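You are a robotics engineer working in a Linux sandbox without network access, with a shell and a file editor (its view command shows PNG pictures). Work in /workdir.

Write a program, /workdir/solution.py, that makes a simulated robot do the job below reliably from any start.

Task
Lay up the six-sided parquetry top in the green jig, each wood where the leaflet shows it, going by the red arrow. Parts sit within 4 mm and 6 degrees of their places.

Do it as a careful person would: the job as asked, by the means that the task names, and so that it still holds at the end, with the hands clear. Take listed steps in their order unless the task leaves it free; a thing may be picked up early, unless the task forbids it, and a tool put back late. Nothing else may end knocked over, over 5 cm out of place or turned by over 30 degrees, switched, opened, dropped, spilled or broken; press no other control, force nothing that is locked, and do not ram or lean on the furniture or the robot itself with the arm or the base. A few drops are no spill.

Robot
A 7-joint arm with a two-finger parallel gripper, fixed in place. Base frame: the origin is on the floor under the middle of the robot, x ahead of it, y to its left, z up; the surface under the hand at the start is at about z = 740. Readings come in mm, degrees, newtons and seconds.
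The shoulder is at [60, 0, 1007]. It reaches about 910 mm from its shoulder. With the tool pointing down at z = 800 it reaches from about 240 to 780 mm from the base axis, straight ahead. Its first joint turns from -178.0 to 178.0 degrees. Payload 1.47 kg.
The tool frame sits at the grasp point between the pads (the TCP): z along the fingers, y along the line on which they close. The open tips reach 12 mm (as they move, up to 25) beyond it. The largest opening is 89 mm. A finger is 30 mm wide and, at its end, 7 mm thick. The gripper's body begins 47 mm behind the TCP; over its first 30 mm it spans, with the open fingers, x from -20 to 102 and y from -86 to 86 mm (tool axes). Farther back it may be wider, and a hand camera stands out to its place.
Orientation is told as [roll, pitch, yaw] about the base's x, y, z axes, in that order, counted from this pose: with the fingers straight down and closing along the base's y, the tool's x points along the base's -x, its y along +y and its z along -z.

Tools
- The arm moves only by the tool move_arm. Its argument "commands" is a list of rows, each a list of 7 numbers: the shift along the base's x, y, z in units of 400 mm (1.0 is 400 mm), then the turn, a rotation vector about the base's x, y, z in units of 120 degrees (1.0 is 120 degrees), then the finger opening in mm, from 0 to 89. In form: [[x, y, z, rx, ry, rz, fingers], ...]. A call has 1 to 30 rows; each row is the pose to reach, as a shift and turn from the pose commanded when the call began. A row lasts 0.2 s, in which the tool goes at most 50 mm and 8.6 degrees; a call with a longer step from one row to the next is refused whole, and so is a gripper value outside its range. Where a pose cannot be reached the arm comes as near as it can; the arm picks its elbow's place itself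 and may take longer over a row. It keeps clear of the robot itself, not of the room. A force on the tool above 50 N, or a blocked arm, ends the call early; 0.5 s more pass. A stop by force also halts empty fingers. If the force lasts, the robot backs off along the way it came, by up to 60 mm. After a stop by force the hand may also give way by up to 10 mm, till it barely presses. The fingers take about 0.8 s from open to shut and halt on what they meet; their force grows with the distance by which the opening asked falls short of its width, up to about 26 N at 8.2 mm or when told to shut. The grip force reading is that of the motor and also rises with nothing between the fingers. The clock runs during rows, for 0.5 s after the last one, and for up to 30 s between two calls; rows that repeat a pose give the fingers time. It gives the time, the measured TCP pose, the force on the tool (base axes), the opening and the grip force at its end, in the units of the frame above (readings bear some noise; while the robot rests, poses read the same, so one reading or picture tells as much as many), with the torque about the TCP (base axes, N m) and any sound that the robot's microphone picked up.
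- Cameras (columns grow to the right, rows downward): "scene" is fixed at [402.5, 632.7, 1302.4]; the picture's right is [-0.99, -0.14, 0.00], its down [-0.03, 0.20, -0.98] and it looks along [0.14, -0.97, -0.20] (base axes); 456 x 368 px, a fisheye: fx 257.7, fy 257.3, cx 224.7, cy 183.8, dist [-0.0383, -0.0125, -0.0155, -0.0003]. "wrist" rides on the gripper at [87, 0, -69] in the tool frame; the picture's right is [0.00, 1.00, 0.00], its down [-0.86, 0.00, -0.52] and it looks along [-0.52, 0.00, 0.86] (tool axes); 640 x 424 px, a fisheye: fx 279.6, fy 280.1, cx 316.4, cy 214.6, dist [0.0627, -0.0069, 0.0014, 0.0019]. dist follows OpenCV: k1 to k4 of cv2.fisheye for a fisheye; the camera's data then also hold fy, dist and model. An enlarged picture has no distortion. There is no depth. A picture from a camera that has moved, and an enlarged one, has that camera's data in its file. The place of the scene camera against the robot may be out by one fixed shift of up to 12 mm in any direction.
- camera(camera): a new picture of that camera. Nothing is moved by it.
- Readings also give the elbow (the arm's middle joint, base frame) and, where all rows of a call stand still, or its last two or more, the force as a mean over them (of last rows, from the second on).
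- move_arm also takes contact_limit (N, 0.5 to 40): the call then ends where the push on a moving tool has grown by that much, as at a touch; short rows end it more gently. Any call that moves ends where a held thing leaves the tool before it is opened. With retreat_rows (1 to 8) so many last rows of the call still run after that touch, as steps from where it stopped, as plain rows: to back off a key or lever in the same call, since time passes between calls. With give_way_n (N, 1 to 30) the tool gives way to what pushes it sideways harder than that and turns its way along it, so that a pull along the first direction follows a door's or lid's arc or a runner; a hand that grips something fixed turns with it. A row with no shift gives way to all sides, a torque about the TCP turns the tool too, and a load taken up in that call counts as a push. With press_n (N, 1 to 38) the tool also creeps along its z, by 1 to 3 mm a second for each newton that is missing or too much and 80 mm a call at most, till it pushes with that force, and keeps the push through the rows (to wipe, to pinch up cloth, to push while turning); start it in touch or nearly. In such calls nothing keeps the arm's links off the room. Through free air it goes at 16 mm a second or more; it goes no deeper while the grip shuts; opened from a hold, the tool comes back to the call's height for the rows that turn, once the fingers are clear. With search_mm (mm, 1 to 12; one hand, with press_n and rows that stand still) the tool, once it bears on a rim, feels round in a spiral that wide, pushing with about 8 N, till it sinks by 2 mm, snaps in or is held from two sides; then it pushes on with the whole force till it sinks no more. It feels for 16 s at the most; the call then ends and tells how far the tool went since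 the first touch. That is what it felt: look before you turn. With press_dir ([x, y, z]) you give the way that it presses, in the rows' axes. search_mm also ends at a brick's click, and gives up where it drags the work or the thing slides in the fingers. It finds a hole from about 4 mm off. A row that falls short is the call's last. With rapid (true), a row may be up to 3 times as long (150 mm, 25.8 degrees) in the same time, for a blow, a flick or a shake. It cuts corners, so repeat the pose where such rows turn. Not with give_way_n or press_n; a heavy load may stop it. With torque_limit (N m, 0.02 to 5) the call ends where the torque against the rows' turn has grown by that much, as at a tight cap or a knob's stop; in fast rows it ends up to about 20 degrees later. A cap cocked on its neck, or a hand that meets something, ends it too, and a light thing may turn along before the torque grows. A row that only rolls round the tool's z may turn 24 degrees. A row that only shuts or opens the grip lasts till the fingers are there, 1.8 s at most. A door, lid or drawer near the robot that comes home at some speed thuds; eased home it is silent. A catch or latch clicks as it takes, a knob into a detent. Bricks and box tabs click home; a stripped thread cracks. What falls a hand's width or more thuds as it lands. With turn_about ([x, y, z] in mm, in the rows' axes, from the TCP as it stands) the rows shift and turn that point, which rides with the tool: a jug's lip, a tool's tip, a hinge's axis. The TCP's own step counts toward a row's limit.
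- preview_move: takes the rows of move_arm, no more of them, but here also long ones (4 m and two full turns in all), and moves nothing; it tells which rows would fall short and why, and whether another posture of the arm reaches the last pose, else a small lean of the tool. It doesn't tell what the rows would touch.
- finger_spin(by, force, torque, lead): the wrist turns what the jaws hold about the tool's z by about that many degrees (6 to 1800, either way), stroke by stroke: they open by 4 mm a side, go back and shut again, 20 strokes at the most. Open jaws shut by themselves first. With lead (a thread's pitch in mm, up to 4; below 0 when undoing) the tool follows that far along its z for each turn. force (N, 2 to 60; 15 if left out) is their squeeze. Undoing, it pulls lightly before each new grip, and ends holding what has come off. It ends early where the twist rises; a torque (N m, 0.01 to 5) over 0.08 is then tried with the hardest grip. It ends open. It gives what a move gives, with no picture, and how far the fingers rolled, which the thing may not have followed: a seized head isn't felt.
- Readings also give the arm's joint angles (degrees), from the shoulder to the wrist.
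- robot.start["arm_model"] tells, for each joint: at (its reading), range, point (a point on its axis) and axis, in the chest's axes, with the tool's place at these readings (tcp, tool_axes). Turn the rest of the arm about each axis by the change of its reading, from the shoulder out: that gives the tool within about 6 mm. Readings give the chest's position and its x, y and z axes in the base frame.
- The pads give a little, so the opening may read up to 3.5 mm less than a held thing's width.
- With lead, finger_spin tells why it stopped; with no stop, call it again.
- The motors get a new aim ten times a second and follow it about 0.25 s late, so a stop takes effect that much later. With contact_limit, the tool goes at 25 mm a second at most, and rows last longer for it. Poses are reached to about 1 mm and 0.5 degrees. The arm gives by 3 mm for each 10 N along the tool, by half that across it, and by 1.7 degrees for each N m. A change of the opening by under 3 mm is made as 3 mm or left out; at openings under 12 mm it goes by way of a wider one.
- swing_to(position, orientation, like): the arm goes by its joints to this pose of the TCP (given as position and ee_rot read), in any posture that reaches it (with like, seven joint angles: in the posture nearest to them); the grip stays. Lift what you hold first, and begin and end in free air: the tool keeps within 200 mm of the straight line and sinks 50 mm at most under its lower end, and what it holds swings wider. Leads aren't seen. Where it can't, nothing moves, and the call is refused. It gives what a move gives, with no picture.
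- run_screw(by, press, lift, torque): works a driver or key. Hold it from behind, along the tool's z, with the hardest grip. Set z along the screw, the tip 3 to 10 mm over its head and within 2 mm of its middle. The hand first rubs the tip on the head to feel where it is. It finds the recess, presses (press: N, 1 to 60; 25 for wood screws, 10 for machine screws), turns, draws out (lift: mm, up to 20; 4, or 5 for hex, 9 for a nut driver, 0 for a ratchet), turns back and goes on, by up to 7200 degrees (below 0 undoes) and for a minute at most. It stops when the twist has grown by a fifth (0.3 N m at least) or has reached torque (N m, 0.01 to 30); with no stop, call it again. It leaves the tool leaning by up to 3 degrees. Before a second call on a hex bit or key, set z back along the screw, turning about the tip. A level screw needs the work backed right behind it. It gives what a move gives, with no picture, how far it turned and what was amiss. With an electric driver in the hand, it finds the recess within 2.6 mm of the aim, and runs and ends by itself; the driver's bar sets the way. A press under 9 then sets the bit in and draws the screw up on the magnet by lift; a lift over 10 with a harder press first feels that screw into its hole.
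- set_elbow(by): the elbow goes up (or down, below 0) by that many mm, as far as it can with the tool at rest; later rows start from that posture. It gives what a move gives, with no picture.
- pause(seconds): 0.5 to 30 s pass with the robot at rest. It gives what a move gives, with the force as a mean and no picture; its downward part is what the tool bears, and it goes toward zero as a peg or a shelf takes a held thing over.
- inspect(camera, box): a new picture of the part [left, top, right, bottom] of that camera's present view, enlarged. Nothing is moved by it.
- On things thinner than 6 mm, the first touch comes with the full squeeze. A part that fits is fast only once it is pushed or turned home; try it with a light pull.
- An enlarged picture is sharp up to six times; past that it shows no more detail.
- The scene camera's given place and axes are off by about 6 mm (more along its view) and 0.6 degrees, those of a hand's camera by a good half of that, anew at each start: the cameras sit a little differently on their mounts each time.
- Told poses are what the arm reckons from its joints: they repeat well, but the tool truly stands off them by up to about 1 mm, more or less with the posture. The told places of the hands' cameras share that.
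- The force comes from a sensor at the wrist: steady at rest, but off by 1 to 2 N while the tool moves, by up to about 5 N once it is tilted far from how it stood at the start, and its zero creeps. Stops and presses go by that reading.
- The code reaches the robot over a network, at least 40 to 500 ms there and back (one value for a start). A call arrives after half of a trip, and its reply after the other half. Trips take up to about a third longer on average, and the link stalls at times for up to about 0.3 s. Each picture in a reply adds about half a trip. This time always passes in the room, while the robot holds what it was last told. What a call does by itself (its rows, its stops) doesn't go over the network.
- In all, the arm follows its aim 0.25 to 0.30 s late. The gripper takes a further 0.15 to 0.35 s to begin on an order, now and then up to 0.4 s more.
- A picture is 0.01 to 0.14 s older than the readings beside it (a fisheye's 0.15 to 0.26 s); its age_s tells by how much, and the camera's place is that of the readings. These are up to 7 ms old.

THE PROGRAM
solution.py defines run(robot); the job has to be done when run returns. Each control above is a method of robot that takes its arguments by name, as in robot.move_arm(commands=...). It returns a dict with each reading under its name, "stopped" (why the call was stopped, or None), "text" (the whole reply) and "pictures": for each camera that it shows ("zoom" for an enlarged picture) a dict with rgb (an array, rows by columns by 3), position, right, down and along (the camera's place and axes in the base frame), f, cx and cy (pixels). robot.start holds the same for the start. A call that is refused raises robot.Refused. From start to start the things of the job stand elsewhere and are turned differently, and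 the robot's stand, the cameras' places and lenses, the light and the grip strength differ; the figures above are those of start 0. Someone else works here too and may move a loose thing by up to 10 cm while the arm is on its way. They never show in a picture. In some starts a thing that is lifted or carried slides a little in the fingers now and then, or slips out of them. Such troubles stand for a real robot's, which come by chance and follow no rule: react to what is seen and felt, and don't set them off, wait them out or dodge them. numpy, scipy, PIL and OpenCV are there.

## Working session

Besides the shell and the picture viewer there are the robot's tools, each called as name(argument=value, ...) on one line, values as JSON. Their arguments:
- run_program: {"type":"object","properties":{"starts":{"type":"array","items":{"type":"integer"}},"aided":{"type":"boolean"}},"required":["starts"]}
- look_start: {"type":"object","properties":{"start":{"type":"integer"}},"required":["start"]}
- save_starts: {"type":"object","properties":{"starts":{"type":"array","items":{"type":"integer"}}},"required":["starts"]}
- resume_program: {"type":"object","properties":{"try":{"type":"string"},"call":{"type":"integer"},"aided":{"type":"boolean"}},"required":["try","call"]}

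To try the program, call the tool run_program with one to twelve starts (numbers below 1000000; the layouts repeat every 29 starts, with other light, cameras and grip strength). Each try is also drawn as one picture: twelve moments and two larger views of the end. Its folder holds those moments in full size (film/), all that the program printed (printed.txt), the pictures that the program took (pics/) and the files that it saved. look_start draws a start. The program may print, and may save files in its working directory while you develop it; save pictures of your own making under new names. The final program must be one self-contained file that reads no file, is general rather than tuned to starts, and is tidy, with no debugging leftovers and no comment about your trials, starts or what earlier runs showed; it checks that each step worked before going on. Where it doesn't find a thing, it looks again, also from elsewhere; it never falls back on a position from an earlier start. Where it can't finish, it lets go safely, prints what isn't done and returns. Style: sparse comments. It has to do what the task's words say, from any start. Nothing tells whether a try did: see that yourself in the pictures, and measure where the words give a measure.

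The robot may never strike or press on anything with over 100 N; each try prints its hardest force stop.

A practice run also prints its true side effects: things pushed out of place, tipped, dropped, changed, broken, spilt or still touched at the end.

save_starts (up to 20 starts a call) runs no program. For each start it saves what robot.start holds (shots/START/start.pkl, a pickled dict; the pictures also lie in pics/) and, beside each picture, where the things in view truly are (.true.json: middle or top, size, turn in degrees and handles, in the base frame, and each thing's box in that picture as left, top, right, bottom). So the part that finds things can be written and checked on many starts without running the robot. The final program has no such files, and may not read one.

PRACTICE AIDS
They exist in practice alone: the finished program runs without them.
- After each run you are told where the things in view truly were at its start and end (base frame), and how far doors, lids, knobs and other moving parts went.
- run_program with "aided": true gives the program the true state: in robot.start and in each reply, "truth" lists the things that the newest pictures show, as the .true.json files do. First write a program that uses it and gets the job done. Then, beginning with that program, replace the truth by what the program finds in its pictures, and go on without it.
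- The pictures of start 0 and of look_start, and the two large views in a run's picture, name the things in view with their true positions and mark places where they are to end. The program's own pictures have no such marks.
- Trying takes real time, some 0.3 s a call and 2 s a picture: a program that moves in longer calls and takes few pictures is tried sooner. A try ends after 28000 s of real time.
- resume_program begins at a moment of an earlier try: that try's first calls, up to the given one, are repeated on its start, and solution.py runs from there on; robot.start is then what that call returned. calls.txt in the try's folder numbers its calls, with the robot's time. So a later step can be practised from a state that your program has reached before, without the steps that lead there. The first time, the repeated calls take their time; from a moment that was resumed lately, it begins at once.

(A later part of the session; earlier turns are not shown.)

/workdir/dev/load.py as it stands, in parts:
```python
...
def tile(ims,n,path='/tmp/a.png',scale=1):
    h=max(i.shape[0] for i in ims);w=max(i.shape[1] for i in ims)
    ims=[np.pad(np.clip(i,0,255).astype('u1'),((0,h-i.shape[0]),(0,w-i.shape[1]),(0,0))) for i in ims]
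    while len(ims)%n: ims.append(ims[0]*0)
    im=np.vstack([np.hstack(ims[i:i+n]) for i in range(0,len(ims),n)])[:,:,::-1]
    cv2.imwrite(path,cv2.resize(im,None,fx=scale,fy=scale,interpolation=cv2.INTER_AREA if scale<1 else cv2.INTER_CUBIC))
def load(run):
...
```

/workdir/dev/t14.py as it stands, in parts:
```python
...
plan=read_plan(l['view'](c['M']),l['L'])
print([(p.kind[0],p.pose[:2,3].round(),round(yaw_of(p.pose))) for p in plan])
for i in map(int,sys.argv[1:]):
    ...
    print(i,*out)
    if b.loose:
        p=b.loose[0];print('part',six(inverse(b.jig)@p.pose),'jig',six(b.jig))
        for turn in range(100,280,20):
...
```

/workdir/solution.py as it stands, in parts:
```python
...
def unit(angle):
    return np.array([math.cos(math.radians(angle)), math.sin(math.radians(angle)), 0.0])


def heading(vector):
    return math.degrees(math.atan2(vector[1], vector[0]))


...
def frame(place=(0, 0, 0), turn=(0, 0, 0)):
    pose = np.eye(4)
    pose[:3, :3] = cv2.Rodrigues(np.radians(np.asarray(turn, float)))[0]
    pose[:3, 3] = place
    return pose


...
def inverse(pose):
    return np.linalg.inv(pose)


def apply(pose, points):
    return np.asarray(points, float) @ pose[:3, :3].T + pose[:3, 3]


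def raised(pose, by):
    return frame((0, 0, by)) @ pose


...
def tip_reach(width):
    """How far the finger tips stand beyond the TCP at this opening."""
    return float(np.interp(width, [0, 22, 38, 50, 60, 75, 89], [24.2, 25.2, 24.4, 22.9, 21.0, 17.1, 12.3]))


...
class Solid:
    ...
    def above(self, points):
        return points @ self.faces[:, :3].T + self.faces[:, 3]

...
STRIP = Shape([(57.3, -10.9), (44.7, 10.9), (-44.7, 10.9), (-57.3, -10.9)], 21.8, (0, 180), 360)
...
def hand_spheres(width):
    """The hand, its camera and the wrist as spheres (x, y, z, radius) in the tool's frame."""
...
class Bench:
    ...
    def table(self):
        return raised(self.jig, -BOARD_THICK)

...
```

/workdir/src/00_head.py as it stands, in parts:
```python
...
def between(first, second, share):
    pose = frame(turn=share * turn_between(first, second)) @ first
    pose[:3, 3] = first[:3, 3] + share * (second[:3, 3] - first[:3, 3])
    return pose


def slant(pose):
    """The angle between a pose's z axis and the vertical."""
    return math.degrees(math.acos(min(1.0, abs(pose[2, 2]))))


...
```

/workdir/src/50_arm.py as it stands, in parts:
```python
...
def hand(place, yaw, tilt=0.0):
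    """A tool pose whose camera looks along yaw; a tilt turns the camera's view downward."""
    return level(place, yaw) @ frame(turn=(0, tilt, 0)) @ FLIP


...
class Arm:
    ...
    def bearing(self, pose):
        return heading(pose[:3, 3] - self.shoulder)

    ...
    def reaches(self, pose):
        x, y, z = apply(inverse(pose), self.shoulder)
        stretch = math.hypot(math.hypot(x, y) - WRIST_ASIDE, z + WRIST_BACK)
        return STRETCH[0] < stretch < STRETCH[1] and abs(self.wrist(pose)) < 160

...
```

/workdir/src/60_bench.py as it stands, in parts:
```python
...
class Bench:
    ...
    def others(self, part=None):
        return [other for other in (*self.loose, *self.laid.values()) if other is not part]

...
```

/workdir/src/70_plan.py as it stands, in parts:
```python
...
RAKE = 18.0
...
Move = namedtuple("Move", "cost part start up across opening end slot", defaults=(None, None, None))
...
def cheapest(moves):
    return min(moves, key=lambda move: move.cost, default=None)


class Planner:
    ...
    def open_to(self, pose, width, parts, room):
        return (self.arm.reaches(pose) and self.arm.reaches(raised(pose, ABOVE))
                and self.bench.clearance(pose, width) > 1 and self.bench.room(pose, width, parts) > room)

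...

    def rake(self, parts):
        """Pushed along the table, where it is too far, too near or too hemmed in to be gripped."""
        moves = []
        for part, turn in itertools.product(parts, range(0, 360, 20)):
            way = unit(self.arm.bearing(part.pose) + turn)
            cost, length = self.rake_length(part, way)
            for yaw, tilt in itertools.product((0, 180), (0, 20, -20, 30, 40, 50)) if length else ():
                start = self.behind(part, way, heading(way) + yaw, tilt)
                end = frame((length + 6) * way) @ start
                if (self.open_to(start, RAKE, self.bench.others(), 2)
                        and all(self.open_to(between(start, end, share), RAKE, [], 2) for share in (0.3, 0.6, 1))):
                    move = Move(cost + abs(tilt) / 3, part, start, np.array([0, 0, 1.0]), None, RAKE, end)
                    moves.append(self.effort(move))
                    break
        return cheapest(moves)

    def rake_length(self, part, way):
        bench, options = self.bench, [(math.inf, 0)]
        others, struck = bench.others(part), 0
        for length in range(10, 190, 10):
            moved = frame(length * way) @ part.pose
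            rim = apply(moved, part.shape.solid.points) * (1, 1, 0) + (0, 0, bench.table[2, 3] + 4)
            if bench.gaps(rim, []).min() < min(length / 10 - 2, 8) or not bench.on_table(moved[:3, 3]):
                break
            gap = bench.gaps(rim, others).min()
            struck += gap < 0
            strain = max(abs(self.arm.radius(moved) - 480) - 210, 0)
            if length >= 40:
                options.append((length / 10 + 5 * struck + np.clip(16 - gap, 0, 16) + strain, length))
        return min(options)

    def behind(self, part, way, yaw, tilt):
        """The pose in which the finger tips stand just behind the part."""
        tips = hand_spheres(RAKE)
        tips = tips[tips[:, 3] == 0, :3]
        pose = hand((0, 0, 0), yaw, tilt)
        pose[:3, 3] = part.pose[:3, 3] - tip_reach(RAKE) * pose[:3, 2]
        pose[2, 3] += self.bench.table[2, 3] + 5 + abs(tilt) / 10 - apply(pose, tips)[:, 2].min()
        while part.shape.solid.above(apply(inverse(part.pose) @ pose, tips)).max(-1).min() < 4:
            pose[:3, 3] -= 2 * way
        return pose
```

```bash
cd /workdir && python3 - <<'EOF'
def sub(p,a,b):
    s=open(p).read();assert a in s,(p,a);open(p,'w').write(s.replace(a,b))
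p='src/70_plan.py'
s=open(p).read()
a=s.index('    def rake(self');b=s.index('    def rake_length');c=s.index('    def behind')
s=s[:a]+'''    def rake(self, parts):
        """Pushed along the table, where it is too far, too near or too hemmed in to be gripped."""
        moves = []
        for part, turn in itertools.product(parts, range(0, 360, 15)):
            way = unit(self.arm.bearing(part.pose) + turn)
            cost, length = self.rake_length(part, way)
            if length:
                moves += itertools.islice(self.rakes(part, way, cost, length), 2)
        return cheapest(map(self.effort, moves))

    def rakes(self, part, way, cost, length):
        offsets = (0, -12, 12, -28, 28, -40, 40) if part.shape is STRIP else (0, -10, 10)
        for offset, tilt, yaw in itertools.product(offsets, (0, 20, -20, 32, 44, 54), (0, 180)):
            start = hand((0, 0, 0), heading(way) + yaw, tilt)
            start[:3, 3] = apply(part.pose, (offset, 0, 0)) - tip_reach(RAKE) * start[:3, 2]
            if not self.arm.reaches(start):
                continue
            start = self.behind(part, way, start)
            # Pushed near its end, a strip only swings round.
            end = frame((length + 5 if abs(offset) < 15 else min(length, 70)) * way) @ start
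            if (self.open_to(start, RAKE, self.bench.others(), 2)
                    and all(self.open_to(between(start, end, share), RAKE, [], 2) for share in (0.3, 0.6, 1))):
                yield Move(cost + abs(tilt) / 3 + abs(offset), part, start, np.array([0, 0, 1.0]), None, RAKE, end)

'''+s[b:c]+'''    def behind(self, part, way, pose):
        """The pose, moved so that the finger tips stand just behind the part."""
        tips = hand_spheres(RAKE)
        tips = tips[tips[:, 3] == 0, :3]
        pose = raised(pose, self.bench.table[2, 3] + 5 + slant(pose) / 7 - apply(pose, tips)[:, 2].min())
        while part.shape.sharp.above(apply(inverse(part.pose) @ pose, tips)).max(-1).min() < 3:
            pose[:3, 3] -= way
        return pose


'''
open(p,'w').write(s)
sub('src/50_arm.py','641.0','644.0')
s=open('dev/t14.py').read();open('dev/t14.py','w').write(s[:s.index('    if b.loose:\n        p=')].replace("print([(p.kind[0]","([(p.kind[0]"))
EOF
python3 dev/t14.py 19 21 4 26 22; cat > build.sh <<'EOF'
#!/bin/sh
cd /workdir && cat src/*.py $@ dev/rec.py > solution.py && python3 -m py_compile solution.py
EOF
chmod +x build.sh; ./build.sh; nproc
```

```text
19 s22 s27 s27 [s shift c58 r788>481 lean20 w-38 t0.2] s22 [s shift c60 r803>487 lean30 w45 t0.1] s22 [s rake c110 r853>676 lean54 w-15 t0.3] s27 m20 m24 m32 [m shift c38 r730>618 lean10 w40 t0.1] m31 c25 c28 c30 c31 w33 w34 no walnut can be got at[]
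21 s24 s24 s25 s27 s31 [s rake c66 r845>680 lean54 w-0 t0.4] s27 m17 m21 m27 m32 c25 c28 c30 [c shift c38 r744>625 lean10 w22 t0.1] c32 w23 w28 no walnut can be got at[]
4 s24 s26 s27 s28 s35 [s rake c64 r810>680 lean54 w29 t0.4] s27 m21 m22 m31 m31 c24 c26 c28 c31 w24 w27 no walnut can be got at[]
26 s24 s26 s27 s28 [s shift c38 r730>591 lean10 w28 t0.1] s25 [s rake c70 r820>682 lean54 w-29 t0.3] s27 m24 m34 [m shift c38 r723>626 lean10 w59 t0.2] m32 [m shift c49 r752>617 lean20 w55 t0.1] m31 c27 c28 c29 c31 w28 [w shift c87 r865>628 lean50 w-26 t0.2] w32 no walnut can be got at[]
22 s24 s25 s28 s28 [s rake c58 r811>682 lean44 w-15 t0.5] s27 [s rake c83 r774>689 lean32 w0 t0.3] [s shift c63 r689>609 lean0 w79 t0.7] s32 m19 m20 m30 m31 c24 c27 c28 c33 w28 w33 no walnut can be got at[]
2
```

run_program(starts=[20,21,19,4], aided=true)

```text
start 20: the program ran to its end; ended at 572 s after 382 calls; force stops 0; side effects: none; picture: runs/010_start20/film.png
truly, at the start (base frame, mm): mitred border strip middle [654.0, 283.0, 750.0], turned 106.0 degrees; mitred border strip middle [578.0, 140.0, 750.0], turned 106.0 degrees; mitred border strip middle [323.0, 413.0, 750.0], turned -157.0 degrees; mitred border strip middle [633.0, 5.0, 750.0], turned -90.0 degrees; mitred border strip middle [634.0, -214.0, 750.0], turned 63.0 degrees; mitred border strip middle [522.0, -184.0, 750.0], turned -88.0 degrees; maple lozenge middle [343.0, 266.0, 750.0], turned 19.0 degrees; maple lozenge middle [532.0, 281.0, 750.0], turned -141.0 degrees; maple lozenge middle [259.0, -328.0, 750.0], turned -48.0 degrees; maple lozenge middle [438.0, 360.0, 750.0], turned 94.0 degrees; cherry lozenge middle [576.0, -355.0, 750.0], turned -77.0 degrees; cherry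 lozenge middle [282.0, -181.0, 750.0], turned -80.0 degrees; cherry lozenge middle [469.0, -316.0, 750.0], turned 11.0 degrees; cherry lozenge middle [410.0, 182.0, 750.0], turned 10.0 degrees; walnut lozenge middle [249.0, 214.0, 750.0], turned -108.0 degrees; walnut lozenge middle [428.0, -456.0, 750.0], turned 33.0 degrees
truly, at the end (base frame, mm): mitred border strip middle [503.0, -44.0, 759.0], turned 60.0 degrees; mitred border strip middle [425.0, 90.0, 759.0], turned -180.0 degrees; mitred border strip middle [502.0, 45.0, 759.0], turned 120.0 degrees; mitred border strip middle [348.0, 45.0, 759.0], turned -120.0 degrees; mitred border strip middle [426.0, -89.0, 759.0], turned 0.0 degrees; mitred border strip middle [348.0, -44.0, 759.0], turned -60.0 degrees; maple lozenge middle [425.0, 40.0, 759.0], turned -90.0 degrees; maple lozenge middle [357.0, 0.0, 759.0], turned 90.0 degrees; maple lozenge middle [426.0, -39.0, 759.0], turned -90.0 degrees; maple lozenge middle [493.0, 0.0, 759.0], turned 91.0 degrees; cherry lozenge middle [391.0, 59.0, 759.0], turned 30.0 degrees; cherry lozenge middle [459.0, -58.0, 759.0], turned 30.0 degrees; cherry lozenge middle [391.0, -19.0, 759.0], turned 30.0 degrees; cherry lozenge middle [459.0, 20.0, 759.0], turned 30.0 degrees; walnut lozenge middle [459.0, -20.0, 759.0], turned 150.0 degrees; walnut lozenge middle [460.0, 59.0, 759.0], turned -30.0 degrees

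start 21: the program ran to its end; ended at 3951 s after 3039 calls; force stops 0; side effects: none; picture: runs/010_start21/film.png
truly, at the start (base frame, mm): mitred border strip middle [717.0, 168.0, 750.0], turned -67.0 degrees; mitred border strip middle [628.0, 63.0, 750.0], turned -180.0 degrees; mitred border strip middle [554.0, 266.0, 750.0], turned -5.0 degrees; mitred border strip middle [654.0, -141.0, 750.0], turned -63.0 degrees; mitred border strip middle [601.0, -401.0, 750.0], turned -87.0 degrees; mitred border strip middle [714.0, -535.0, 750.0], turned -143.0 degrees; maple lozenge middle [338.0, 78.0, 750.0], turned -128.0 degrees; maple lozenge middle [516.0, 30.0, 750.0], turned 5.0 degrees; maple lozenge middle [415.0, -516.0, 750.0], turned -5.0 degrees; maple lozenge middle [445.0, 174.0, 750.0], turned 79.0 degrees; cherry lozenge middle [545.0, -564.0, 750.0], turned -101.0 degrees; cherry lozenge middle [311.0, -402.0, 750.0], turned 130.0 degrees; cherry lozenge middle [457.0, -423.0, 750.0], turned 103.0 degrees; cherry lozenge middle [425.0, 46.0, 750.0], turned -77.0 degrees; walnut lozenge middle [293.0, -123.0, 750.0], turned -47.0 degrees; walnut lozenge middle [422.0, -323.0, 750.0], turned -87.0 degrees
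truly, at the end (base frame, mm): mitred border strip middle [475.0, -60.0, 759.0], turned 180.0 degrees; mitred border strip middle [553.0, -106.0, 759.0], turned 120.0 degrees; mitred border strip middle [398.0, -194.0, 759.0], turned -60.0 degrees; mitred border strip middle [476.0, -239.0, 759.0], turned 0.0 degrees; mitred border strip middle [553.0, -194.0, 759.0], turned 60.0 degrees; mitred border strip middle [398.0, -105.0, 759.0], turned -120.0 degrees; maple lozenge middle [521.0, -188.0, 759.0], turned 90.0 degrees; maple lozenge middle [544.0, -150.0, 759.0], turned -90.0 degrees; maple lozenge middle [408.0, -149.0, 759.0], turned -89.0 degrees; maple lozenge middle [475.0, -111.0, 759.0], turned 90.0 degrees; cherry lozenge middle [560.0, -341.0, 750.0], turned 30.0 degrees; cherry lozenge middle [509.0, -130.0, 759.0], turned -150.0 degrees; cherry lozenge middle [442.0, -170.0, 759.0], turned -148.0 degrees; cherry lozenge middle [441.0, -91.0, 759.0], turned 29.0 degrees; walnut lozenge middle [293.0, -123.0, 750.0], turned -47.0 degrees; walnut lozenge middle [422.0, -323.0, 750.0], turned -87.0 degrees

start 19: the program ran to its end; ended at 3733 s after 3003 calls; force stops 0; side effects: none; picture: runs/010_start19/film.png
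truly, at the start (base frame, mm): mitred border strip middle [673.0, 304.0, 750.0], turned -93.0 degrees; mitred border strip middle [767.0, 348.0, 750.0], turned 63.0 degrees; mitred border strip middle [732.0, 525.0, 750.0], turned -29.0 degrees; mitred border strip middle [503.0, -130.0, 750.0], turned 101.0 degrees; mitred border strip middle [732.0, -158.0, 750.0], turned 158.0 degrees; mitred border strip middle [811.0, -284.0, 750.0], turned -65.0 degrees; maple lozenge middle [505.0, 446.0, 750.0], turned 34.0 degrees; maple lozenge middle [784.0, 91.0, 750.0], turned -63.0 degrees; maple lozenge middle [420.0, -164.0, 750.0], turned 74.0 degrees; maple lozenge middle [530.0, 307.0, 750.0], turned -43.0 degrees; cherry lozenge middle [602.0, -231.0, 750.0], turned -111.0 degrees; cherry lozenge middle [609.0, -70.0, 750.0], turned 112.0 degrees; cherry lozenge middle [413.0, -58.0, 750.0], turned 17.0 degrees; cherry lozenge middle [403.0, 319.0, 750.0], turned 72.0 degrees; walnut lozenge middle [619.0, 431.0, 750.0], turned -16.0 degrees; walnut lozenge middle [746.0, -13.0, 750.0], turned 121.0 degrees
truly, at the end (base frame, mm): mitred border strip middle [575.0, 190.0, 759.0], turned -180.0 degrees; mitred border strip middle [497.0, 56.0, 759.0], turned -60.0 degrees; mitred border strip middle [653.0, 56.0, 759.0], turned 60.0 degrees; mitred border strip middle [652.0, 145.0, 759.0], turned 120.0 degrees; mitred border strip middle [498.0, 145.0, 759.0], turned -120.0 degrees; mitred border strip middle [576.0, 11.0, 759.0], turned 0.0 degrees; maple lozenge middle [550.0, 95.0, 759.0], turned 93.0 degrees; maple lozenge middle [641.0, 101.0, 759.0], turned -88.0 degrees; maple lozenge middle [579.0, 65.0, 759.0], turned 90.0 degrees; maple lozenge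 middle [575.0, 139.0, 759.0], turned -90.0 degrees; cherry lozenge middle [602.0, -231.0, 750.0], turned -111.0 degrees; cherry lozenge middle [609.0, -70.0, 750.0], turned 112.0 degrees; cherry lozenge middle [610.0, 43.0, 759.0], turned 30.0 degrees; cherry lozenge middle [500.0, -99.0, 750.0], turned 30.0 degrees; walnut lozenge middle [603.0, 397.0, 750.0], turned 10.0 degrees; walnut lozenge middle [746.0, -13.0, 750.0], turned 121.0 degrees

start 4: the program ran to its end; ended at 3720 s after 3094 calls; force stops 0; side effects: none; picture: runs/010_start4/film.png
truly, at the start (base frame, mm): mitred border strip middle [811.0, 303.0, 750.0], turned 133.0 degrees; mitred border strip middle [670.0, 240.0, 750.0], turned 107.0 degrees; mitred border strip middle [675.0, 360.0, 750.0], turned -32.0 degrees; mitred border strip middle [570.0, -255.0, 750.0], turned -83.0 degrees; mitred border strip middle [639.0, -292.0, 750.0], turned -78.0 degrees; mitred border strip middle [548.0, -511.0, 750.0], turned 150.0 degrees; maple lozenge middle [513.0, 366.0, 750.0], turned -108.0 degrees; maple lozenge middle [474.0, 163.0, 750.0], turned -145.0 degrees; maple lozenge middle [354.0, -356.0, 750.0], turned 40.0 degrees; maple lozenge middle [654.0, 16.0, 750.0], turned -29.0 degrees; cherry lozenge middle [515.0, -400.0, 750.0], turned 116.0 degrees; cherry lozenge middle [297.0, -206.0, 750.0], turned 166.0 degrees; cherry lozenge middle [381.0, -222.0, 750.0], turned 91.0 degrees; cherry lozenge middle [420.0, 305.0, 750.0], turned -81.0 degrees; walnut lozenge middle [324.0, 178.0, 750.0], turned 143.0 degrees; walnut lozenge middle [471.0, -201.0, 750.0], turned -96.0 degrees
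truly, at the end (base frame, mm): mitred border strip middle [398.0, 45.0, 759.0], turned -120.0 degrees; mitred border strip middle [553.0, -44.0, 759.0], turned 60.0 degrees; mitred border strip middle [475.0, 90.0, 759.0], turned -180.0 degrees; mitred border strip middle [398.0, -44.0, 759.0], turned -60.0 degrees; mitred border strip middle [475.0, -89.0, 759.0], turned 0.0 degrees; mitred border strip middle [552.0, 45.0, 759.0], turned 120.0 degrees; maple lozenge middle [543.0, 0.0, 759.0], turned 89.0 degrees; maple lozenge middle [478.0, -37.0, 759.0], turned 90.0 degrees; maple lozenge middle [476.0, 40.0, 759.0], turned 90.0 degrees; maple lozenge middle [455.0, 0.0, 759.0], turned -90.0 degrees; cherry lozenge middle [515.0, -400.0, 750.0], turned 116.0 degrees; cherry lozenge middle [510.0, -57.0, 759.0], turned -150.0 degrees; cherry lozenge middle [510.0, 20.0, 759.0], turned -151.0 degrees; cherry lozenge middle [380.0, -200.0, 750.0], turned -150.0 degrees; walnut lozenge middle [324.0, 178.0, 750.0], turned 143.0 degrees; walnut lozenge middle [471.0, -201.0, 750.0], turned -96.0 degrees
```

```bash
cd /workdir; grep "^#" runs/010_start20/log.txt | grep -vE "sight|LAID" | cut -c1-170 | sed 's/\[//g;s/\]//g;s/, / /g' | head -100; grep LAID runs/010_start20/log.txt | sed -n '6p;10p;14p;18p'; tail -1 runs/010_start20/log.txt
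```

```text
#21 calibrated 7.31 0.47 -0.68 423.97 0.57 748.8 -0.43 0.99
#24 leaflet 261.57 -8.51 -9.0 -0.54 0.89 m3m3m3m3c1c1c1c1w5w5w5w5
#34 survey {'strip': 6 'maple': 4 'cherry': 4 'walnut': 4} 630 285 398 585
#36 MOVE strip lay 13 322.01 412.96 749.8 -0.0 -0.0 -157.41 r 489 lean 0.0 open 35.5
#43 held -0.71 -0.09 0.32 0.46 0.05 0.27 0.8
#45 err 0.39 -0.2 -0.01 -0.08 -0.13 jig 0.44 0.56 low 0.5
#46 in -0.21 -0.1 0.4 -0.01 -0.08 -0.13 -0.2 0.2 -0.1 -0.03 -0.02 0.01
#51 seat -0.0
#56 MOVE strip lay 13 521.95 -183.48 749.8 -0.0 -0.0 -88.02 r 497 lean 0.0 open 35.5
#63 held 0.11 -0.25 -0.08 0.02 0.03 0.45 0.81
#65 err -0.67 -0.11 -0.17 0.23 -0.18 jig 1.27 -0.53 low 0.5
#66 in 0.76 -0.18 0.7 -0.09 -0.31 -0.28 -0.5 0.2 -0.1 -0.04 -0.08 0.0
#71 seat -0.0
#76 MOVE strip lay 16 578.45 140.27 749.8 -0.0 0.0 105.91 r 537 lean 0.0 open 35.5
#83 held 0.19 -0.41 -0.2 -0.38 0.17 0.27 0.81
#85 err 0.1 0.21 -0.38 -0.16 -0.19 jig -0.34 -0.28 low 0.5
#86 in 0.09 -0.07 1.12 0.12 -0.16 0.21 -0.3 -0.3 -0.2 0.04 -0.06 0.0
#91 seat -0.2
#96 MOVE strip lay 16 632.26 -213.42 749.8 0.0 -0.0 62.43 r 611 lean 0.0 open 35.5
#103 held -0.3 -0.32 -1.26 -0.12 0.19 0.14 0.9
#105 err 0.09 -0.16 -0.12 -0.29 0.04 jig 0.7 0.1 low 0.5
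#106 in 0.12 0.5 0.38 -0.22 0.11 0.04 -0.7 -0.1 0.8 -0.01 -0.11 0.0
#111 seat -0.3
#116 MOVE strip lay 17 632.0 6.21 749.8 -0.0 -0.0 -90.62 r 572 lean 0.0 open 35.5
#123 held -0.84 -0.12 -0.49 0.37 0.14 0.31 0.9
#125 err 0.25 0.17 0.12 0.13 -0.07 jig 0.27 -1.26 low 0.5
#126 in -0.33 -0.1 0.61 0.21 0.08 -0.17 -0.7 -0.2 1.1 0.02 -0.12 0.0
#131 seat -0.1
#136 MOVE strip lay 17 652.51 283.39 749.8 -0.0 0.0 105.66 r 657 lean 0.0 open 35.5
#143 held -0.42 -0.25 -0.77 0.11 0.15 0.26 0.83
#145 err -0.09 0.22 -0.09 -0.06 -0.12 jig 0.14 0.45 low 0.5
#146 in 0.11 0.12 0.69 -0.09 -0.06 -0.12 -0.5 -0.1 0.3 0.07 -0.06 0.02
#151 seat -0.0
#156 MOVE maple lay 10 258.3 -327.07 749.8 -0.0 -0.0 131.59 r 382 lean 0.0 open 52.4
#163 held 0.21 -0.17 -0.94 0.21 -0.15 0.41 0.93
#165 err 0.36 0.06 -0.08 -0.17 0.05 jig 0.51 0.12 low 0.5
#166 in 0.32 -0.36 0.49 -0.13 -0.08 0.15 -1.0 -0.3 2.2 0.05 -0.04 0.02
#170 seat -0.0
#175 MOVE maple lay 10 341.44 265.77 749.8 -0.0 0.0 18.75 r 387 lean 0.0 open 52.4
#182 held 0.29 -0.16 -0.94 0.24 -0.1 0.11 0.88
#184 err -0.03 0.4 0.26 -0.24 -0.12 jig -0.29 -0.3 low 0.5
#185 in 0.31 -0.64 0.29 0.15 0.15 -0.12 -0.6 -0.4 1.2 -0.02 -0.09 -0.01
#189 seat -0.0
#194 MOVE maple lay 19 436.73 359.88 749.8 -0.0 -0.0 93.71 r 521 lean 0.0 open 52.4
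#201 held -0.37 -0.27 -0.34 -0.15 0.1 0.34 0.97
#203 err 0.16 -0.3 0.01 -0.18 -0.13 jig -0.48 -0.03 low 10.5
#204 in 0.06 0.1 11.09 0.01 -0.18 -0.13 -0.7 0.1 -0.1 -0.01 -0.1 0.01
#208 seat -0.2
#213 MOVE maple lay 20 531.19 280.71 749.8 -0.0 0.0 38.67 r 548 lean 0.0 open 52.4
#220 held -0.45 -0.25 0.23 0.02 -0.06 0.28 0.88
#222 err -0.08 -0.19 0.11 -0.07 -0.12 jig 0.63 -0.56 low 10.0
#223 in 0.62 -0.09 10.22 0.11 -0.07 -0.12 -1.0 0.1 0.1 -0.01 -0.15 0.01
#227 seat -0.0
#232 MOVE cherry lay 13 282.17 -179.46 749.8 -0.0 -0.0 99.41 r 286 lean 0.0 open 52.4
#239 held 0.52 -0.19 -0.73 0.2 -0.04 0.15 0.93
#241 err -0.06 0.08 0.01 -0.12 -0.18 jig 0.46 0.04 low 11.0
#242 in 0.34 -0.22 10.68 0.01 -0.12 -0.18 -0.9 0.2 0.2 -0.02 -0.13 0.01
#246 seat -0.2
#251 MOVE cherry lay 16 409.55 182.74 749.8 -0.0 -0.0 9.62 r 394 lean 0.0 open 52.4
#258 held 0.11 -0.55 -0.11 -0.1 0.24 0.81 0.83
#260 err 0.17 -0.17 0.1 0.07 -0.14 jig 0.22 0.1 low 10.5
#261 in -0.03 0.13 10.47 0.1 0.07 -0.14 -0.8 0.4 0.1 -0.06 -0.12 0.01
#265 seat -0.3
#270 MOVE cherry lay 19 468.22 -315.04 749.8 -0.0 -0.0 10.75 r 516 lean 0.0 open 52.4
#277 held 0.25 -0.27 -0.64 -0.13 0.11 0.35 0.91
#279 err -0.0 0.59 -0.13 0.09 -0.24 jig 0.27 -0.25 low 11.0
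#280 in 0.04 -0.21 11.09 -0.13 -0.01 0.26 -0.9 0.1 0.1 -0.02 -0.13 0.01
#284 seat -0.1
#289 MOVE cherry lay 22 575.81 -354.7 749.8 0.0 -0.0 101.81 r 626 lean 0.0 open 52.4
#296 held 0.46 -0.31 0.47 -0.32 -0.28 0.33 0.95
#298 err 0.13 -0.64 -0.12 0.08 -0.11 jig -0.26 -0.67 low 10.0
#299 in -0.07 -0.24 10.28 -0.12 0.08 -0.01 -0.9 0.0 0.2 0.0 -0.14 0.01
#303 seat -0.1
#308 MOVE walnut lay 13 248.57 213.47 749.8 -0.0 -0.0 71.45 r 285 lean 0.0 open 52.4
#315 held -0.49 -0.26 -0.29 -0.18 -0.11 0.27 0.92
#317 err -0.03 -0.13 0.24 -0.0 0.17 jig 0.34 0.06 low 10.5
#318 in -0.02 0.29 10.73 -0.21 -0.03 0.07 -0.6 0.1 -0.1 -0.02 -0.09 0.01
#322 seat -0.0
#327 MOVE walnut lay 16 391.48 -219.8 749.8 -0.0 -0.0 68.99 r 398 lean 0.0 open 52.4
#334 held -0.59 -0.25 -0.26 -0.14 0.09 0.26 0.92
#336 err 0.07 -0.43 0.07 0.08 -0.16 jig 0.81 0.09 low 10.5
#337 in -0.13 -0.63 10.91 0.07 0.08 -0.16 -0.5 0.1 0.2 -0.02 -0.08 0.01
#341 seat -0.1
#346 MOVE walnut lay 21 427.74 -454.52 749.8 -0.0 -0.0 33.38 r 585 lean 0.0 open 52.4
#353 held -0.54 -0.25 -0.19 -0.1 -0.12 0.32 0.89
#355 err 0.14 -0.65 -0.19 -0.23 0.1 jig -0.15 -0.01 low 10.5
#356 in -0.43 -0.15 10.14 0.29 -0.07 0.1 -0.5 0.2 0.3 -0.03 -0.07 0.01
#360 seat 0.1
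#365 MOVE walnut lay 22 513.84 435.48 749.8 -0.0 -0.0 73.09 r 629 lean 0.0 open 52.4
#372 held 0.08 -0.25 -0.55 -0.11 -0.35 0.35 0.93
#374 err 0.64 -0.23 0.28 -0.18 0.17 jig -0.01 -0.46 low 11.0
#375 in 0.15 -0.01 11.0 -0.17 -0.21 0.17 -0.4 0.1 0.3 -0.03 -0.05 0.02
#379 seat -0.0
#382 END real 493.05 cpu 26.53
#154 LAID s0.4,-0.3,-0.0:1.0 s-0.3,-0.2,-0.1:1.0 s0.3,-0.4,0.0:1.0 s-0.0,-0.4,-0.1:1.0 s-0.2,-0.1,0.1:1.0 s-0.3,-0.4,-0.1:1.0
#230 LAID s0.5,-0.3,0.0:1.0 s-0.6,-0.2,0.1:1.0 s0.1,-0.3,-0.0:1.0 s-0.1,-0.2,0.0:1.0 s-1.2,-0.0,-0.2:1.0 s-0.1,-0.3,0.1:1.0 m0.1,1.5,0.2:1.0 m-1.0,1.1,0.1:1.0 m-0.3,-0.0,1.6:1.0 m-0.5,0.2,-0.9:0.9
#306 LAID s0.7,-0.3,-0.0:1.0 s0.1,0.2,-0.3:1.0 s0.0,-0.4,-0.1:1.0 s0.1,-0.2,-0.1:1.0 s-1.3,-0.0,0.1:1.0 s0.9,-0.3,-0.0:1.0 m0.1,0.8,0.9:1.0 m0.1,1.9,0.1:0.9 m0.4,0.9,1.1:0.9 m-0.3,-0.7,-0.4:1.0 c0.3,-0.2,1.3:1.0 c-0.6,0.0,0.5:0.9 c0.1,0.3,0.9:1.0 c0.8,-1.4,-0.1:0.9
#382 LAID s0.5,-0.3,-0.1:1.0 s-0.6,-0.1,-0.2:1.0 s0.1,-0.3,-0.0:1.0 s-0.1,-0.2,0.0:1.0 s-1.6,0.0,0.2:1.0 s-0.3,-0.2,0.1:0.9 m-1.5,-0.1,0.1:0.8 m1.9,0.8,0.7:0.8 m0.1,0.5,-0.2:1.0 m0.3,-0.6,-0.2:1.0 c-1.3,-0.8,0.8:0.8 c-0.0,0.2,-0.6:1.0 c0.1,0.0,-1.4:1.0 c1.4,-0.4,-0.4:0.9 w-2.3,0.5,-2.0:0.9 w0.5,-0.1,0.6:1.0 w-1.6,0.4,-2.6:0.8 w0.8,0.3,-0.2:1.0
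#382 END real 493.05 cpu 26.53
```

```bash
cd /workdir && for s in 21 19 4; do echo == $s; grep "^#" runs/010_start$s/log.txt | grep -E "MOVE|TROUBLE|LAID|survey" | head -34 | sed -E 's/\[//g;s/\]//g;s/, / /g;s/LAID( s[^ ]*){6}/LAID/' | grep -v "LAID s" | cut -c1-150; done
```

```text
== 21
#34 survey {'strip': 6 'maple': 4 'cherry': 4 'walnut': 4} 354 264 733 485
#36 MOVE strip lay 14 555.01 265.86 750.2 -0.0 0.0 -5.56 r 562 lean 0.0 open 35.5
#56 MOVE strip lay 15 628.53 63.13 750.2 -0.0 -0.0 179.91 r 572 lean 0.0 open 35.5
#76 MOVE strip lay 15 653.8 -141.38 750.2 -0.0 -0.0 -63.04 r 610 lean 0.0 open 35.5
#96 MOVE strip lay 17 601.29 -401.77 750.2 0.0 -0.0 -87.26 r 674 lean 0.0 open 35.5
#116 MOVE strip lay 21 717.41 168.24 750.2 -0.0 -0.0 -67.03 r 679 lean 0.0 open 35.5
#136 MOVE strip rake 56 714.1 -535.68 750.2 0.0 -0.0 -142.66 r 845 lean 54.0 open 18.0
#145 MOVE strip lay 17 606.17 -423.51 750.2 0.0 0.0 -151.37 r 691 lean 0.0 open 35.5
#163 LAID
#165 MOVE maple lay 8 338.36 78.58 750.2 -0.0 0.0 52.49 r 289 lean 0.0 open 52.4
#182 LAID m-0.6,0.8,-0.3:1.0
#184 MOVE maple lay 11 444.84 175.02 750.2 -0.0 -0.0 78.19 r 423 lean 0.0 open 52.4
#201 LAID m-0.4,0.7,0.0:1.0 m-0.2,0.3,-0.2:1.0
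#203 MOVE maple lay 18 516.26 30.06 750.2 0.0 -0.0 4.45 r 457 lean 0.0 open 52.4
#220 LAID m-0.4,0.7,-0.1:1.0 m-0.1,0.1,-0.7:1.0 m0.2,0.0,-1.4:0.9
#222 MOVE maple lay 22 414.98 -515.88 750.2 0.0 -0.0 -5.72 r 626 lean 0.0 open 52.4
#239 LAID m-0.4,0.6,-0.2:1.0 m-0.3,-0.0,-0.5:1.0 m0.1,0.1,-1.3:0.8 m-1.8,0.6,-0.6:1.0
#241 MOVE cherry lay 16 425.64 45.79 750.2 -0.0 -0.0 102.85 r 369 lean 0.0 open 52.4
#258 LAID m-0.5,0.6,0.3:1.0 m-0.1,0.5,-0.6:0.9 m0.1,0.0,-0.8:0.8 m-1.2,0.4,0.3:1.0 c-0.1,0.1,-0.7:1.0
#260 MOVE cherry lay 18 310.89 -402.15 750.2 -0.0 -0.0 130.4 r 474 lean 0.0 open 52.4
#277 LAID m-0.3,0.6,0.1:1.0 m-0.7,-0.2,-0.8:1.0 m0.1,0.2,-0.4:0.8 m-1.0,0.3,0.4:1.0 c-1.4,1.0,-0.4:0.7 c-0.1,0.6,-0.3:1.0
#279 MOVE cherry lay 21 457.09 -423.19 750.2 -0.0 -0.0 102.72 r 580 lean 0.0 open 52.4
#296 LAID m1.3,2.6,-1.7:0.7 m-0.6,-0.1,-0.7:0.8 m-0.1,0.2,-0.8:0.9 m-1.5,0.1,-0.1:1.0 c-1.4,0.9,-1.3:0.9 c0.4,0.1,-0.4:1.0 c0.2,-0.7,1.8:1.0
#298 MOVE cherry shift 29 544.95 -564.54 750.2 -0.0 -0.0 78.87 r 744 lean 10.0 open 52.4
#311 MOVE cherry lay 22 459.33 -480.77 750.2 -0.0 -0.0 78.82 r 625 lean 0.0 open 52.4
#351 LAID m1.6,5.9,-4.4:1.0 m-0.4,-0.1,-0.8:0.9 m0.3,0.4,-1.2:1.0 m-1.5,0.1,0.0:1.0 c0.7,-0.4,-1.1:0.9 c0.6,0.2,-0.5:1.0 c0.2,-0.8,1.9:1.0
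#353 MOVE cherry lay 21 559.96 -339.87 750.2 -0.0 -0.0 29.9 r 604 lean 0.0 open 52.4
#393 LAID m1.2,8.4,-7.0:1.0 m-0.5,-0.2,-0.7:1.0 m0.1,0.3,-1.6:1.0 m-1.5,0.0,0.1:1.0 c-0.6,0.3,-1.0:1.0 c-0.2,0.6,-0.4:1.0 c0.1,-0.7,1.9:1.0
#395 MOVE cherry lay 22 559.65 -339.95 750.2 -0.0 -0.0 29.57 r 604 lean 0.0 open 52.4
== 19
#34 survey {'strip': 6 'maple': 4 'cherry': 4 'walnut': 4} 705 714 686 604
#36 MOVE strip lay 12 503.06 -131.04 750.1 -0.0 0.0 101.17 r 462 lean 0.0 open 35.5
#56 MOVE strip lay 17 672.85 303.69 750.1 -0.0 -0.0 -93.86 r 684 lean 0.0 open 35.5
#76 MOVE strip lay 18 731.41 -157.34 750.1 -0.0 0.0 158.2 r 689 lean 0.0 open 35.5
#96 MOVE strip shift 50 766.82 348.0 750.1 0.0 -0.0 62.99 r 788 lean 20.0 open 35.5
#109 MOVE strip lay 12 519.93 -139.27 750.1 -0.0 -0.0 62.84 r 480 lean 0.0 open 35.5
#129 MOVE strip shift 50 811.35 -283.69 750.1 0.0 0.0 -65.39 r 803 lean 30.0 open 35.5
#142 MOVE strip lay 13 500.57 -240.46 750.1 -0.0 -0.0 -64.99 r 502 lean 0.0 open 35.5
#167 MOVE strip rake 113 732.1 525.87 750.1 0.0 -0.0 -29.15 r 853 lean 54.0 open 18.0
#176 MOVE strip shift 65 629.6 419.9 750.1 -0.0 0.0 -20.25 r 708 lean 10.0 open 35.5
#189 MOVE strip lay 13 499.77 -239.88 750.1 0.0 -0.0 19.81 r 501 lean 0.0 open 35.5
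#207 LAID
#209 MOVE maple lay 10 419.97 -163.83 750.1 -0.0 -0.0 74.24 r 395 lean 0.0 open 52.4
#226 LAID m-0.9,0.2,0.2:1.0
#228 MOVE maple lay 14 529.76 307.01 750.1 -0.0 -0.0 136.92 r 561 lean 0.0 open 52.4
#245 LAID m-1.0,0.1,-0.0:1.0 m-0.3,0.1,-0.4:1.0
#247 MOVE maple lay 22 504.25 446.71 750.1 -0.0 -0.0 33.51 r 630 lean 0.0 open 52.4
#264 LAID m-0.8,-0.0,0.3:1.0 m0.0,0.3,-0.1:1.0 m0.1,-0.9,0.1:0.5
#266 MOVE maple shift 29 783.92 91.58 750.1 -0.0 -0.0 117.1 r 730 lean 10.0 open 52.4
#279 MOVE maple lay 22 600.3 300.23 750.1 -0.0 -0.0 117.0 r 618 lean 0.0 open 52.4
#296 LAID m-1.2,0.2,0.2:1.0 m-0.2,0.4,-0.1:1.0 m-0.3,-0.7,0.1:0.5 m-0.2,-1.2,2.6:1.0
#298 MOVE cherry lay 15 412.89 -57.6 750.1 -0.0 -0.0 16.62 r 357 lean 0.0 open 52.4
#315 LAID m-1.8,-1.6,0.7:1.0 m-0.1,0.2,-0.3:1.0 m-2.1,-2.2,0.1:0.6 m0.1,-1.0,2.4:1.0 c0.4,0.2,0.8:0.9
#317 MOVE cherry lay 18 402.5 319.51 750.1 -0.0 -0.0 72.2 r 468 lean 0.0 open 52.4
#357 LAID m-1.8,-1.1,0.5:1.0 m-0.1,0.2,-0.4:1.0 m-2.3,0.3,-0.7:0.5 m0.1,-1.1,2.2:1.0 c0.3,0.2,1.1:0.9
#359 MOVE cherry lay 17 500.13 -99.27 750.1 -0.0 0.0 30.25 r 451 lean 0.0 open 52.4
#399 LAID m-1.7,-0.6,-0.2:1.0 m-0.2,0.1,-0.3:1.0 m-0.9,2.5,-2.6:0.6 m0.1,-1.1,2.2:0.9 c0.1,0.5,1.0:0.8
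#401 MOVE cherry lay 18 500.36 -99.93 750.1 -0.0 -0.0 29.98 r 451 lean 0.0 open 52.4
#441 LAID m-1.5,-0.2,-0.1:1.0 m-0.2,0.1,-0.2:1.0 m-1.1,3.9,-1.6:0.6 m0.1,-1.1,2.1:1.0 c0.5,0.1,0.9:0.9
== 4
#34 survey {'strip': 6 'maple': 4 'cherry': 4 'walnut': 4} 536 319 607 458
#36 MOVE strip lay 15 570.0 -255.12 749.7 0.0 -0.0 -83.24 r 570 lean 0.0 open 35.5
#56 MOVE strip lay 16 639.17 -291.33 749.7 0.0 -0.0 -77.64 r 648 lean 0.0 open 35.5
#76 MOVE strip lay 18 669.23 240.01 749.7 -0.0 0.0 106.43 r 655 lean 0.0 open 35.5
#96 MOVE strip lay 18 549.79 -510.3 749.7 0.0 0.0 150.14 r 707 lean 0.0 open 35.5
#116 MOVE strip lay 26 674.04 359.94 749.7 -0.0 -0.0 -32.51 r 712 lean 0.0 open 35.5
#138 MOVE strip rake 54 810.88 303.44 749.7 -0.0 -0.0 132.98 r 810 lean 54.0 open 18.0
#147 MOVE strip lay 27 703.9 280.01 749.7 -0.0 0.0 127.48 r 702 lean 0.0 open 35.5
#166 LAID
#168 MOVE maple lay 12 473.65 163.54 749.7 -0.0 0.0 34.71 r 445 lean 0.0 open 52.4
#185 LAID m0.1,0.7,-0.4:1.0
#187 MOVE maple lay 12 354.17 -355.74 749.7 -0.0 0.0 39.76 r 462 lean 0.0 open 52.4
#204 LAID m0.2,0.5,-0.3:1.0 m-0.1,0.5,0.0:1.0
#206 MOVE maple lay 22 511.42 368.05 749.7 -0.0 0.0 72.13 r 582 lean 0.0 open 52.4
#223 LAID m-0.0,0.6,-0.5:1.0 m-0.3,0.7,0.1:1.0 m-0.1,-0.6,-1.9:0.9
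#225 MOVE maple lay 21 653.91 17.17 749.7 -0.0 -0.0 150.54 r 594 lean 0.0 open 52.4
#242 LAID m0.1,0.6,-0.5:1.0 m-0.1,0.6,0.2:1.0 m-0.0,-0.7,-1.9:0.9 m-0.8,-1.9,-1.4:0.5
#244 MOVE cherry lay 15 296.62 -205.04 749.7 -0.0 -0.0 166.07 r 313 lean 0.0 open 52.4
#261 LAID m0.1,-0.2,-0.2:1.0 m-0.0,0.7,0.9:1.0 m0.1,-0.6,-1.3:0.8 m4.1,-2.1,-1.6:0.5 c-0.9,0.7,0.2:0.8
#263 MOVE cherry lay 16 380.91 -221.05 749.7 -0.0 -0.0 90.35 r 390 lean 0.0 open 52.4
#280 LAID m-0.4,-0.2,-0.2:1.0 m-0.7,0.1,0.2:1.0 m-0.1,-0.0,-0.5:0.8 m3.5,-1.8,-1.0:0.5 c2.5,-0.9,0.0:0.7 c-0.7,-0.6,0.1:0.9
#282 MOVE cherry lay 18 419.74 305.09 749.7 -0.0 -0.0 98.32 r 472 lean 0.0 open 52.4
#322 LAID m-0.1,-0.1,-0.4:1.0 m-0.7,-0.0,0.2:1.0 m0.2,-0.2,-0.6:1.0 m5.7,-2.1,-2.9:0.4 c0.7,-0.1,0.8:0.9 c-0.5,-0.7,-0.1:1.0
#324 MOVE cherry lay 16 380.58 -199.56 749.7 -0.0 -0.0 30.25 r 378 lean 0.0 open 52.4
#364 LAID m-0.1,-0.2,-0.4:1.0 m-0.7,-0.0,0.1:1.0 m0.4,0.1,-1.5:1.0 m2.4,-1.1,3.1:0.3 c0.6,-0.1,0.2:0.9 c-0.8,-0.6,0.1:1.0
#366 MOVE cherry lay 16 380.04 -199.34 749.7 -0.0 -0.0 29.99 r 377 lean 0.0 open 52.4
#406 LAID m-0.1,-0.2,-0.5:1.0 m-0.7,-0.1,0.1:1.0 m0.5,0.2,-1.8:1.0 m1.7,-0.6,6.0:0.3 c-0.1,0.4,-0.4:0.9 c-0.2,-0.9,-0.1:1.0
#408 MOVE cherry lay 16 379.96 -199.73 749.7 -0.0 -0.0 29.78 r 377 lean 0.0 open 52.4
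#448 LAID m0.0,-0.1,-0.3:1.0 m-0.8,-0.1,0.1:1.0 m0.4,0.2,-1.5:1.0 m3.5,-2.1,3.0:0.2 c1.4,-0.6,0.9:0.9 c-0.7,-0.6,0.1:1.0
```

```bash
cd /workdir && cat > lg.sh <<'EOF'
#!/bin/sh
# lg.sh run from to
awk -v a=$2 -v b=$3 '{n=$1; sub(/#/,"",n); if (n+0>=a && n+0<=b) print}' /workdir/runs/$1/log.txt | sed -E "s/\[//g;s/\]//g;s/, / /g;s/ q .*stopped in/ STOP/;s/ q [-0-9 ]*$//;s/move_arm/m/;s/'contact_limit'/cl/;s/: the force on the tool changed.*//;s/^ +//" | cut -c1-${4:-170}
EOF
chmod +x lg.sh; ./lg.sh 010_start19 254 264; ./lg.sh 010_start4 232 240;  ./lg.sh 010_start21 286 294; ./lg.sh 010_start21 318 322
cat > dev/v1.py <<'EOF'
exec(open('/workdir/dev/load.py').read())
ims=[]
for a in sys.argv[2:]:
    r,ns=a.split(':');K,V=load(r)
    for n in ns.split(','): ims.append(V[int(n)]().rgb)
tile(ims,int(sys.argv[1]))
EOF
python3 dev/v1.py 3 010_start19:264,315 010_start4:242 010_start21:277,296 010_start20:382
```

```text
254 inspect 237 159 392 335 
#254 held 0.22 0.14 -0.43 -0.32 0.18 0.2 0.89
255 camera  
#255 sight 110 1.0
256 m 4  414.6 506.7 100.0 805.0 -0.1 0.0 -119.6 F -0.3 -0.6 -0.1 T 0.08 -0.02 0.0 w 38.5 27.5
#256 err -0.13 -0.08 0.05 -0.28 0.34 jig 0.17 0.07 low 10.5
257 m 6 {cl: 10} 416.5 507.4 99.9 793.1 -0.1 0.0 -120.1 F 0.1 -0.8 0.3 T 0.1 -0.01 0.01 w 38.5 28.6
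#257 in 0.57 -0.18 10.08 0.04 -0.28 -0.16 0.1 -0.8 0.3 0.1 -0.01 0.01
258 m 2  417.8 507.3 99.9 793.0 -0.1 0.0 -120.1 F -0.2 -0.7 -0.1 T 0.1 -0.02 0.0 w 42.5 0.2
259 m 1  418.6 506.8 100.0 813.4 -0.1 0.0 -120.1 F -0.2 -0.5 0.1 T 0.08 -0.02 0.01 w 42.5 0.1
260 m 3  419.9 507.1 100.2 811.0 -0.1 0.0 -120.1 F -0.1 -0.5 0.0 T 0.06 -0.02 -0.01 w 0.0 22.4
261 m 8 {cl: 4} 422.2 507.3 100.4 793.2 -0.1 0.0 -120.1 F -0.3 -0.8 0.4 T 0.1 -0.01 -0.01 w 0.0 22.3 STOP row 8
#261 seat -0.1
262 m 2  423.3 506.6 99.6 833.1 -0.1 0.0 -120.1 F -0.3 -0.7 -0.1 T 0.1 -0.03 0.0 w 0.0 22.4
263 m 4  424.8 558.3 67.6 886.2 0.0 14.7 -120.1 F -0.6 -0.4 -0.1 T 0.04 -0.07 -0.03 w 88.8 0.0
264 inspect 165 9 466 310 
#264 sight 268 1.0
#264 LAID s0.1,-0.4,0.0:1.0 s0.0,-0.4,0.0:1.0 s1.6,-0.6,-0.2:0.9 s-0.7,-0.5,0.1:1.0 s0.3,-0.2,0.0:1.0 s0.6,-0.3,0.0:1.0 m-0.8,-0.0,0.3:1.0 m0.0,0.3,-0.1:1.0 m0.1,-0.9,0.1
232 inspect 246 157 400 333 
#232 held 0.43 -0.11 -0.65 -0.08 -0.1 0.45 0.83
233 camera  
#233 sight 109 1.0
234 m 4  375.9 407.4 0.6 804.4 0.0 -0.1 120.2 F 0.0 0.0 -0.1 T 0.02 -0.01 0.0 w 38.4 27.4
#234 err 0.09 0.05 0.14 0.17 -0.1 jig 0.36 -0.38 low 11.0
235 m 7 {cl: 10} 377.9 407.7 0.5 793.3 0.0 0.0 120.1 F 0.3 -0.3 -0.2 T 0.06 0.04 0.0 w 38.4 27.2
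#235 in 0.41 -0.08 10.9 0.05 0.12 -0.2 0.3 -0.3 -0.2 0.06 0.04 0.0
236 m 2  379.6 407.7 0.5 793.2 0.0 0.0 120.1 F 0.0 -0.3 0.1 T 0.05 0.0 0.0 w 42.4 0.0
237 m 1  380.4 406.9 0.7 813.7 -0.1 0.0 120.2 F 0.2 -0.5 -0.2 T 0.08 0.02 0.0 w 42.4 0.2
238 m 3  381.6 406.9 1.2 810.9 0.0 0.0 120.2 F 0.0 0.0 0.2 T 0.02 0.0 0.0 w 0.0 22.2
239 m 8 {cl: 4} 383.9 407.6 0.3 793.2 0.0 0.0 120.2 F 0.2 -0.3 0.2 T 0.06 -0.01 0.0 w 0.0 22.9 STOP row 8
#239 seat 0.3
240 m 2  384.9 406.9 0.4 833.3 -0.1 0.1 120.2 F 0.1 -0.5 0.0 T 0.1 0.0 -0.01 w 0.0 22.1
286 inspect 230 154 391 336 
#286 held 0.58 0.14 -0.72 -0.03 -0.28 -0.06 0.9
287 camera  
#287 sight 119 1.0
288 m 4  469.8 441.1 -169.2 804.8 -0.1 0.0 179.6 F 0.1 0.1 0.2 T -0.03 0.01 -0.01 w 38.5 27.0
#288 err -0.14 -0.08 0.07 0.28 -0.27 jig 0.43 0.19 low 11.0
289 m 6 {cl: 10} 471.8 441.3 -169.2 793.7 0.0 0.7 179.6 F 0.4 0.2 0.2 T -0.04 0.05 0.0 w 38.5 27.5
#289 in 0.35 -0.12 10.88 -0.03 -0.42 -0.27 0.4 0.2 0.2 -0.04 0.05 0.0
290 m 2  473.2 441.3 -169.2 793.7 0.0 0.7 179.6 F 0.4 0.2 0.4 T -0.04 0.06 0.0 w 42.5 0.0
291 m 1  474.2 440.4 -168.6 813.7 0.0 0.7 179.7 F 0.4 0.1 -0.1 T -0.01 0.06 -0.01 w 42.5 0.1
292 m 3  476.1 441.7 -170.0 811.1 -0.3 -0.1 179.6 F 0.3 0.1 0.2 T -0.03 0.03 -0.01 w 0.0 23.2
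293 m 8 {cl: 4} 478.6 441.6 -169.7 793.4 -0.3 -0.1 179.6 F -0.1 0.1 1.2 T -0.01 0.02 -0.01 w 0.0 22.6 STOP row 8
#293 seat 0.0
294 m 2  479.8 440.7 -169.3 833.4 0.2 -0.2 179.6 F 0.1 0.4 0.2 T -0.07 0.0 0.0 w 0.0 22.6
318 inspect 230 154 391 336 
#318 held 0.16 0.14 -0.25 0.05 -0.17 0.02 0.88
319 camera  
#319 sight 144 0.97
320 m 4  521.3 508.5 -208.3 805.3 -0.2 0.3 179.8 F 0.1 0.1 0.2 T -0.02 0.0 -0.01 w 38.5 27.6
#320 err -0.11 -0.33 0.25 -0.13 -0.03 jig 0.23 0.54 low 10.5
321 m 7 {cl: 10} 523.4 510.1 -208.7 803.5 -0.1 0.3 179.9 F 0.1 0.1 1.3 T 0.0 0.06 0.0 w 38.5 28.0 STOP row 7
#321 in 1.49 -0.77 20.2 0.15 -0.13 0.07 0.1 0.1 1.3 0.0 0.06 0.0
322 m 3  524.8 508.7 -208.4 817.1 -0.2 0.4 179.9 F 0.4 -0.1 0.0 T 0.01 0.05 0.0 w 38.5 27.6
```

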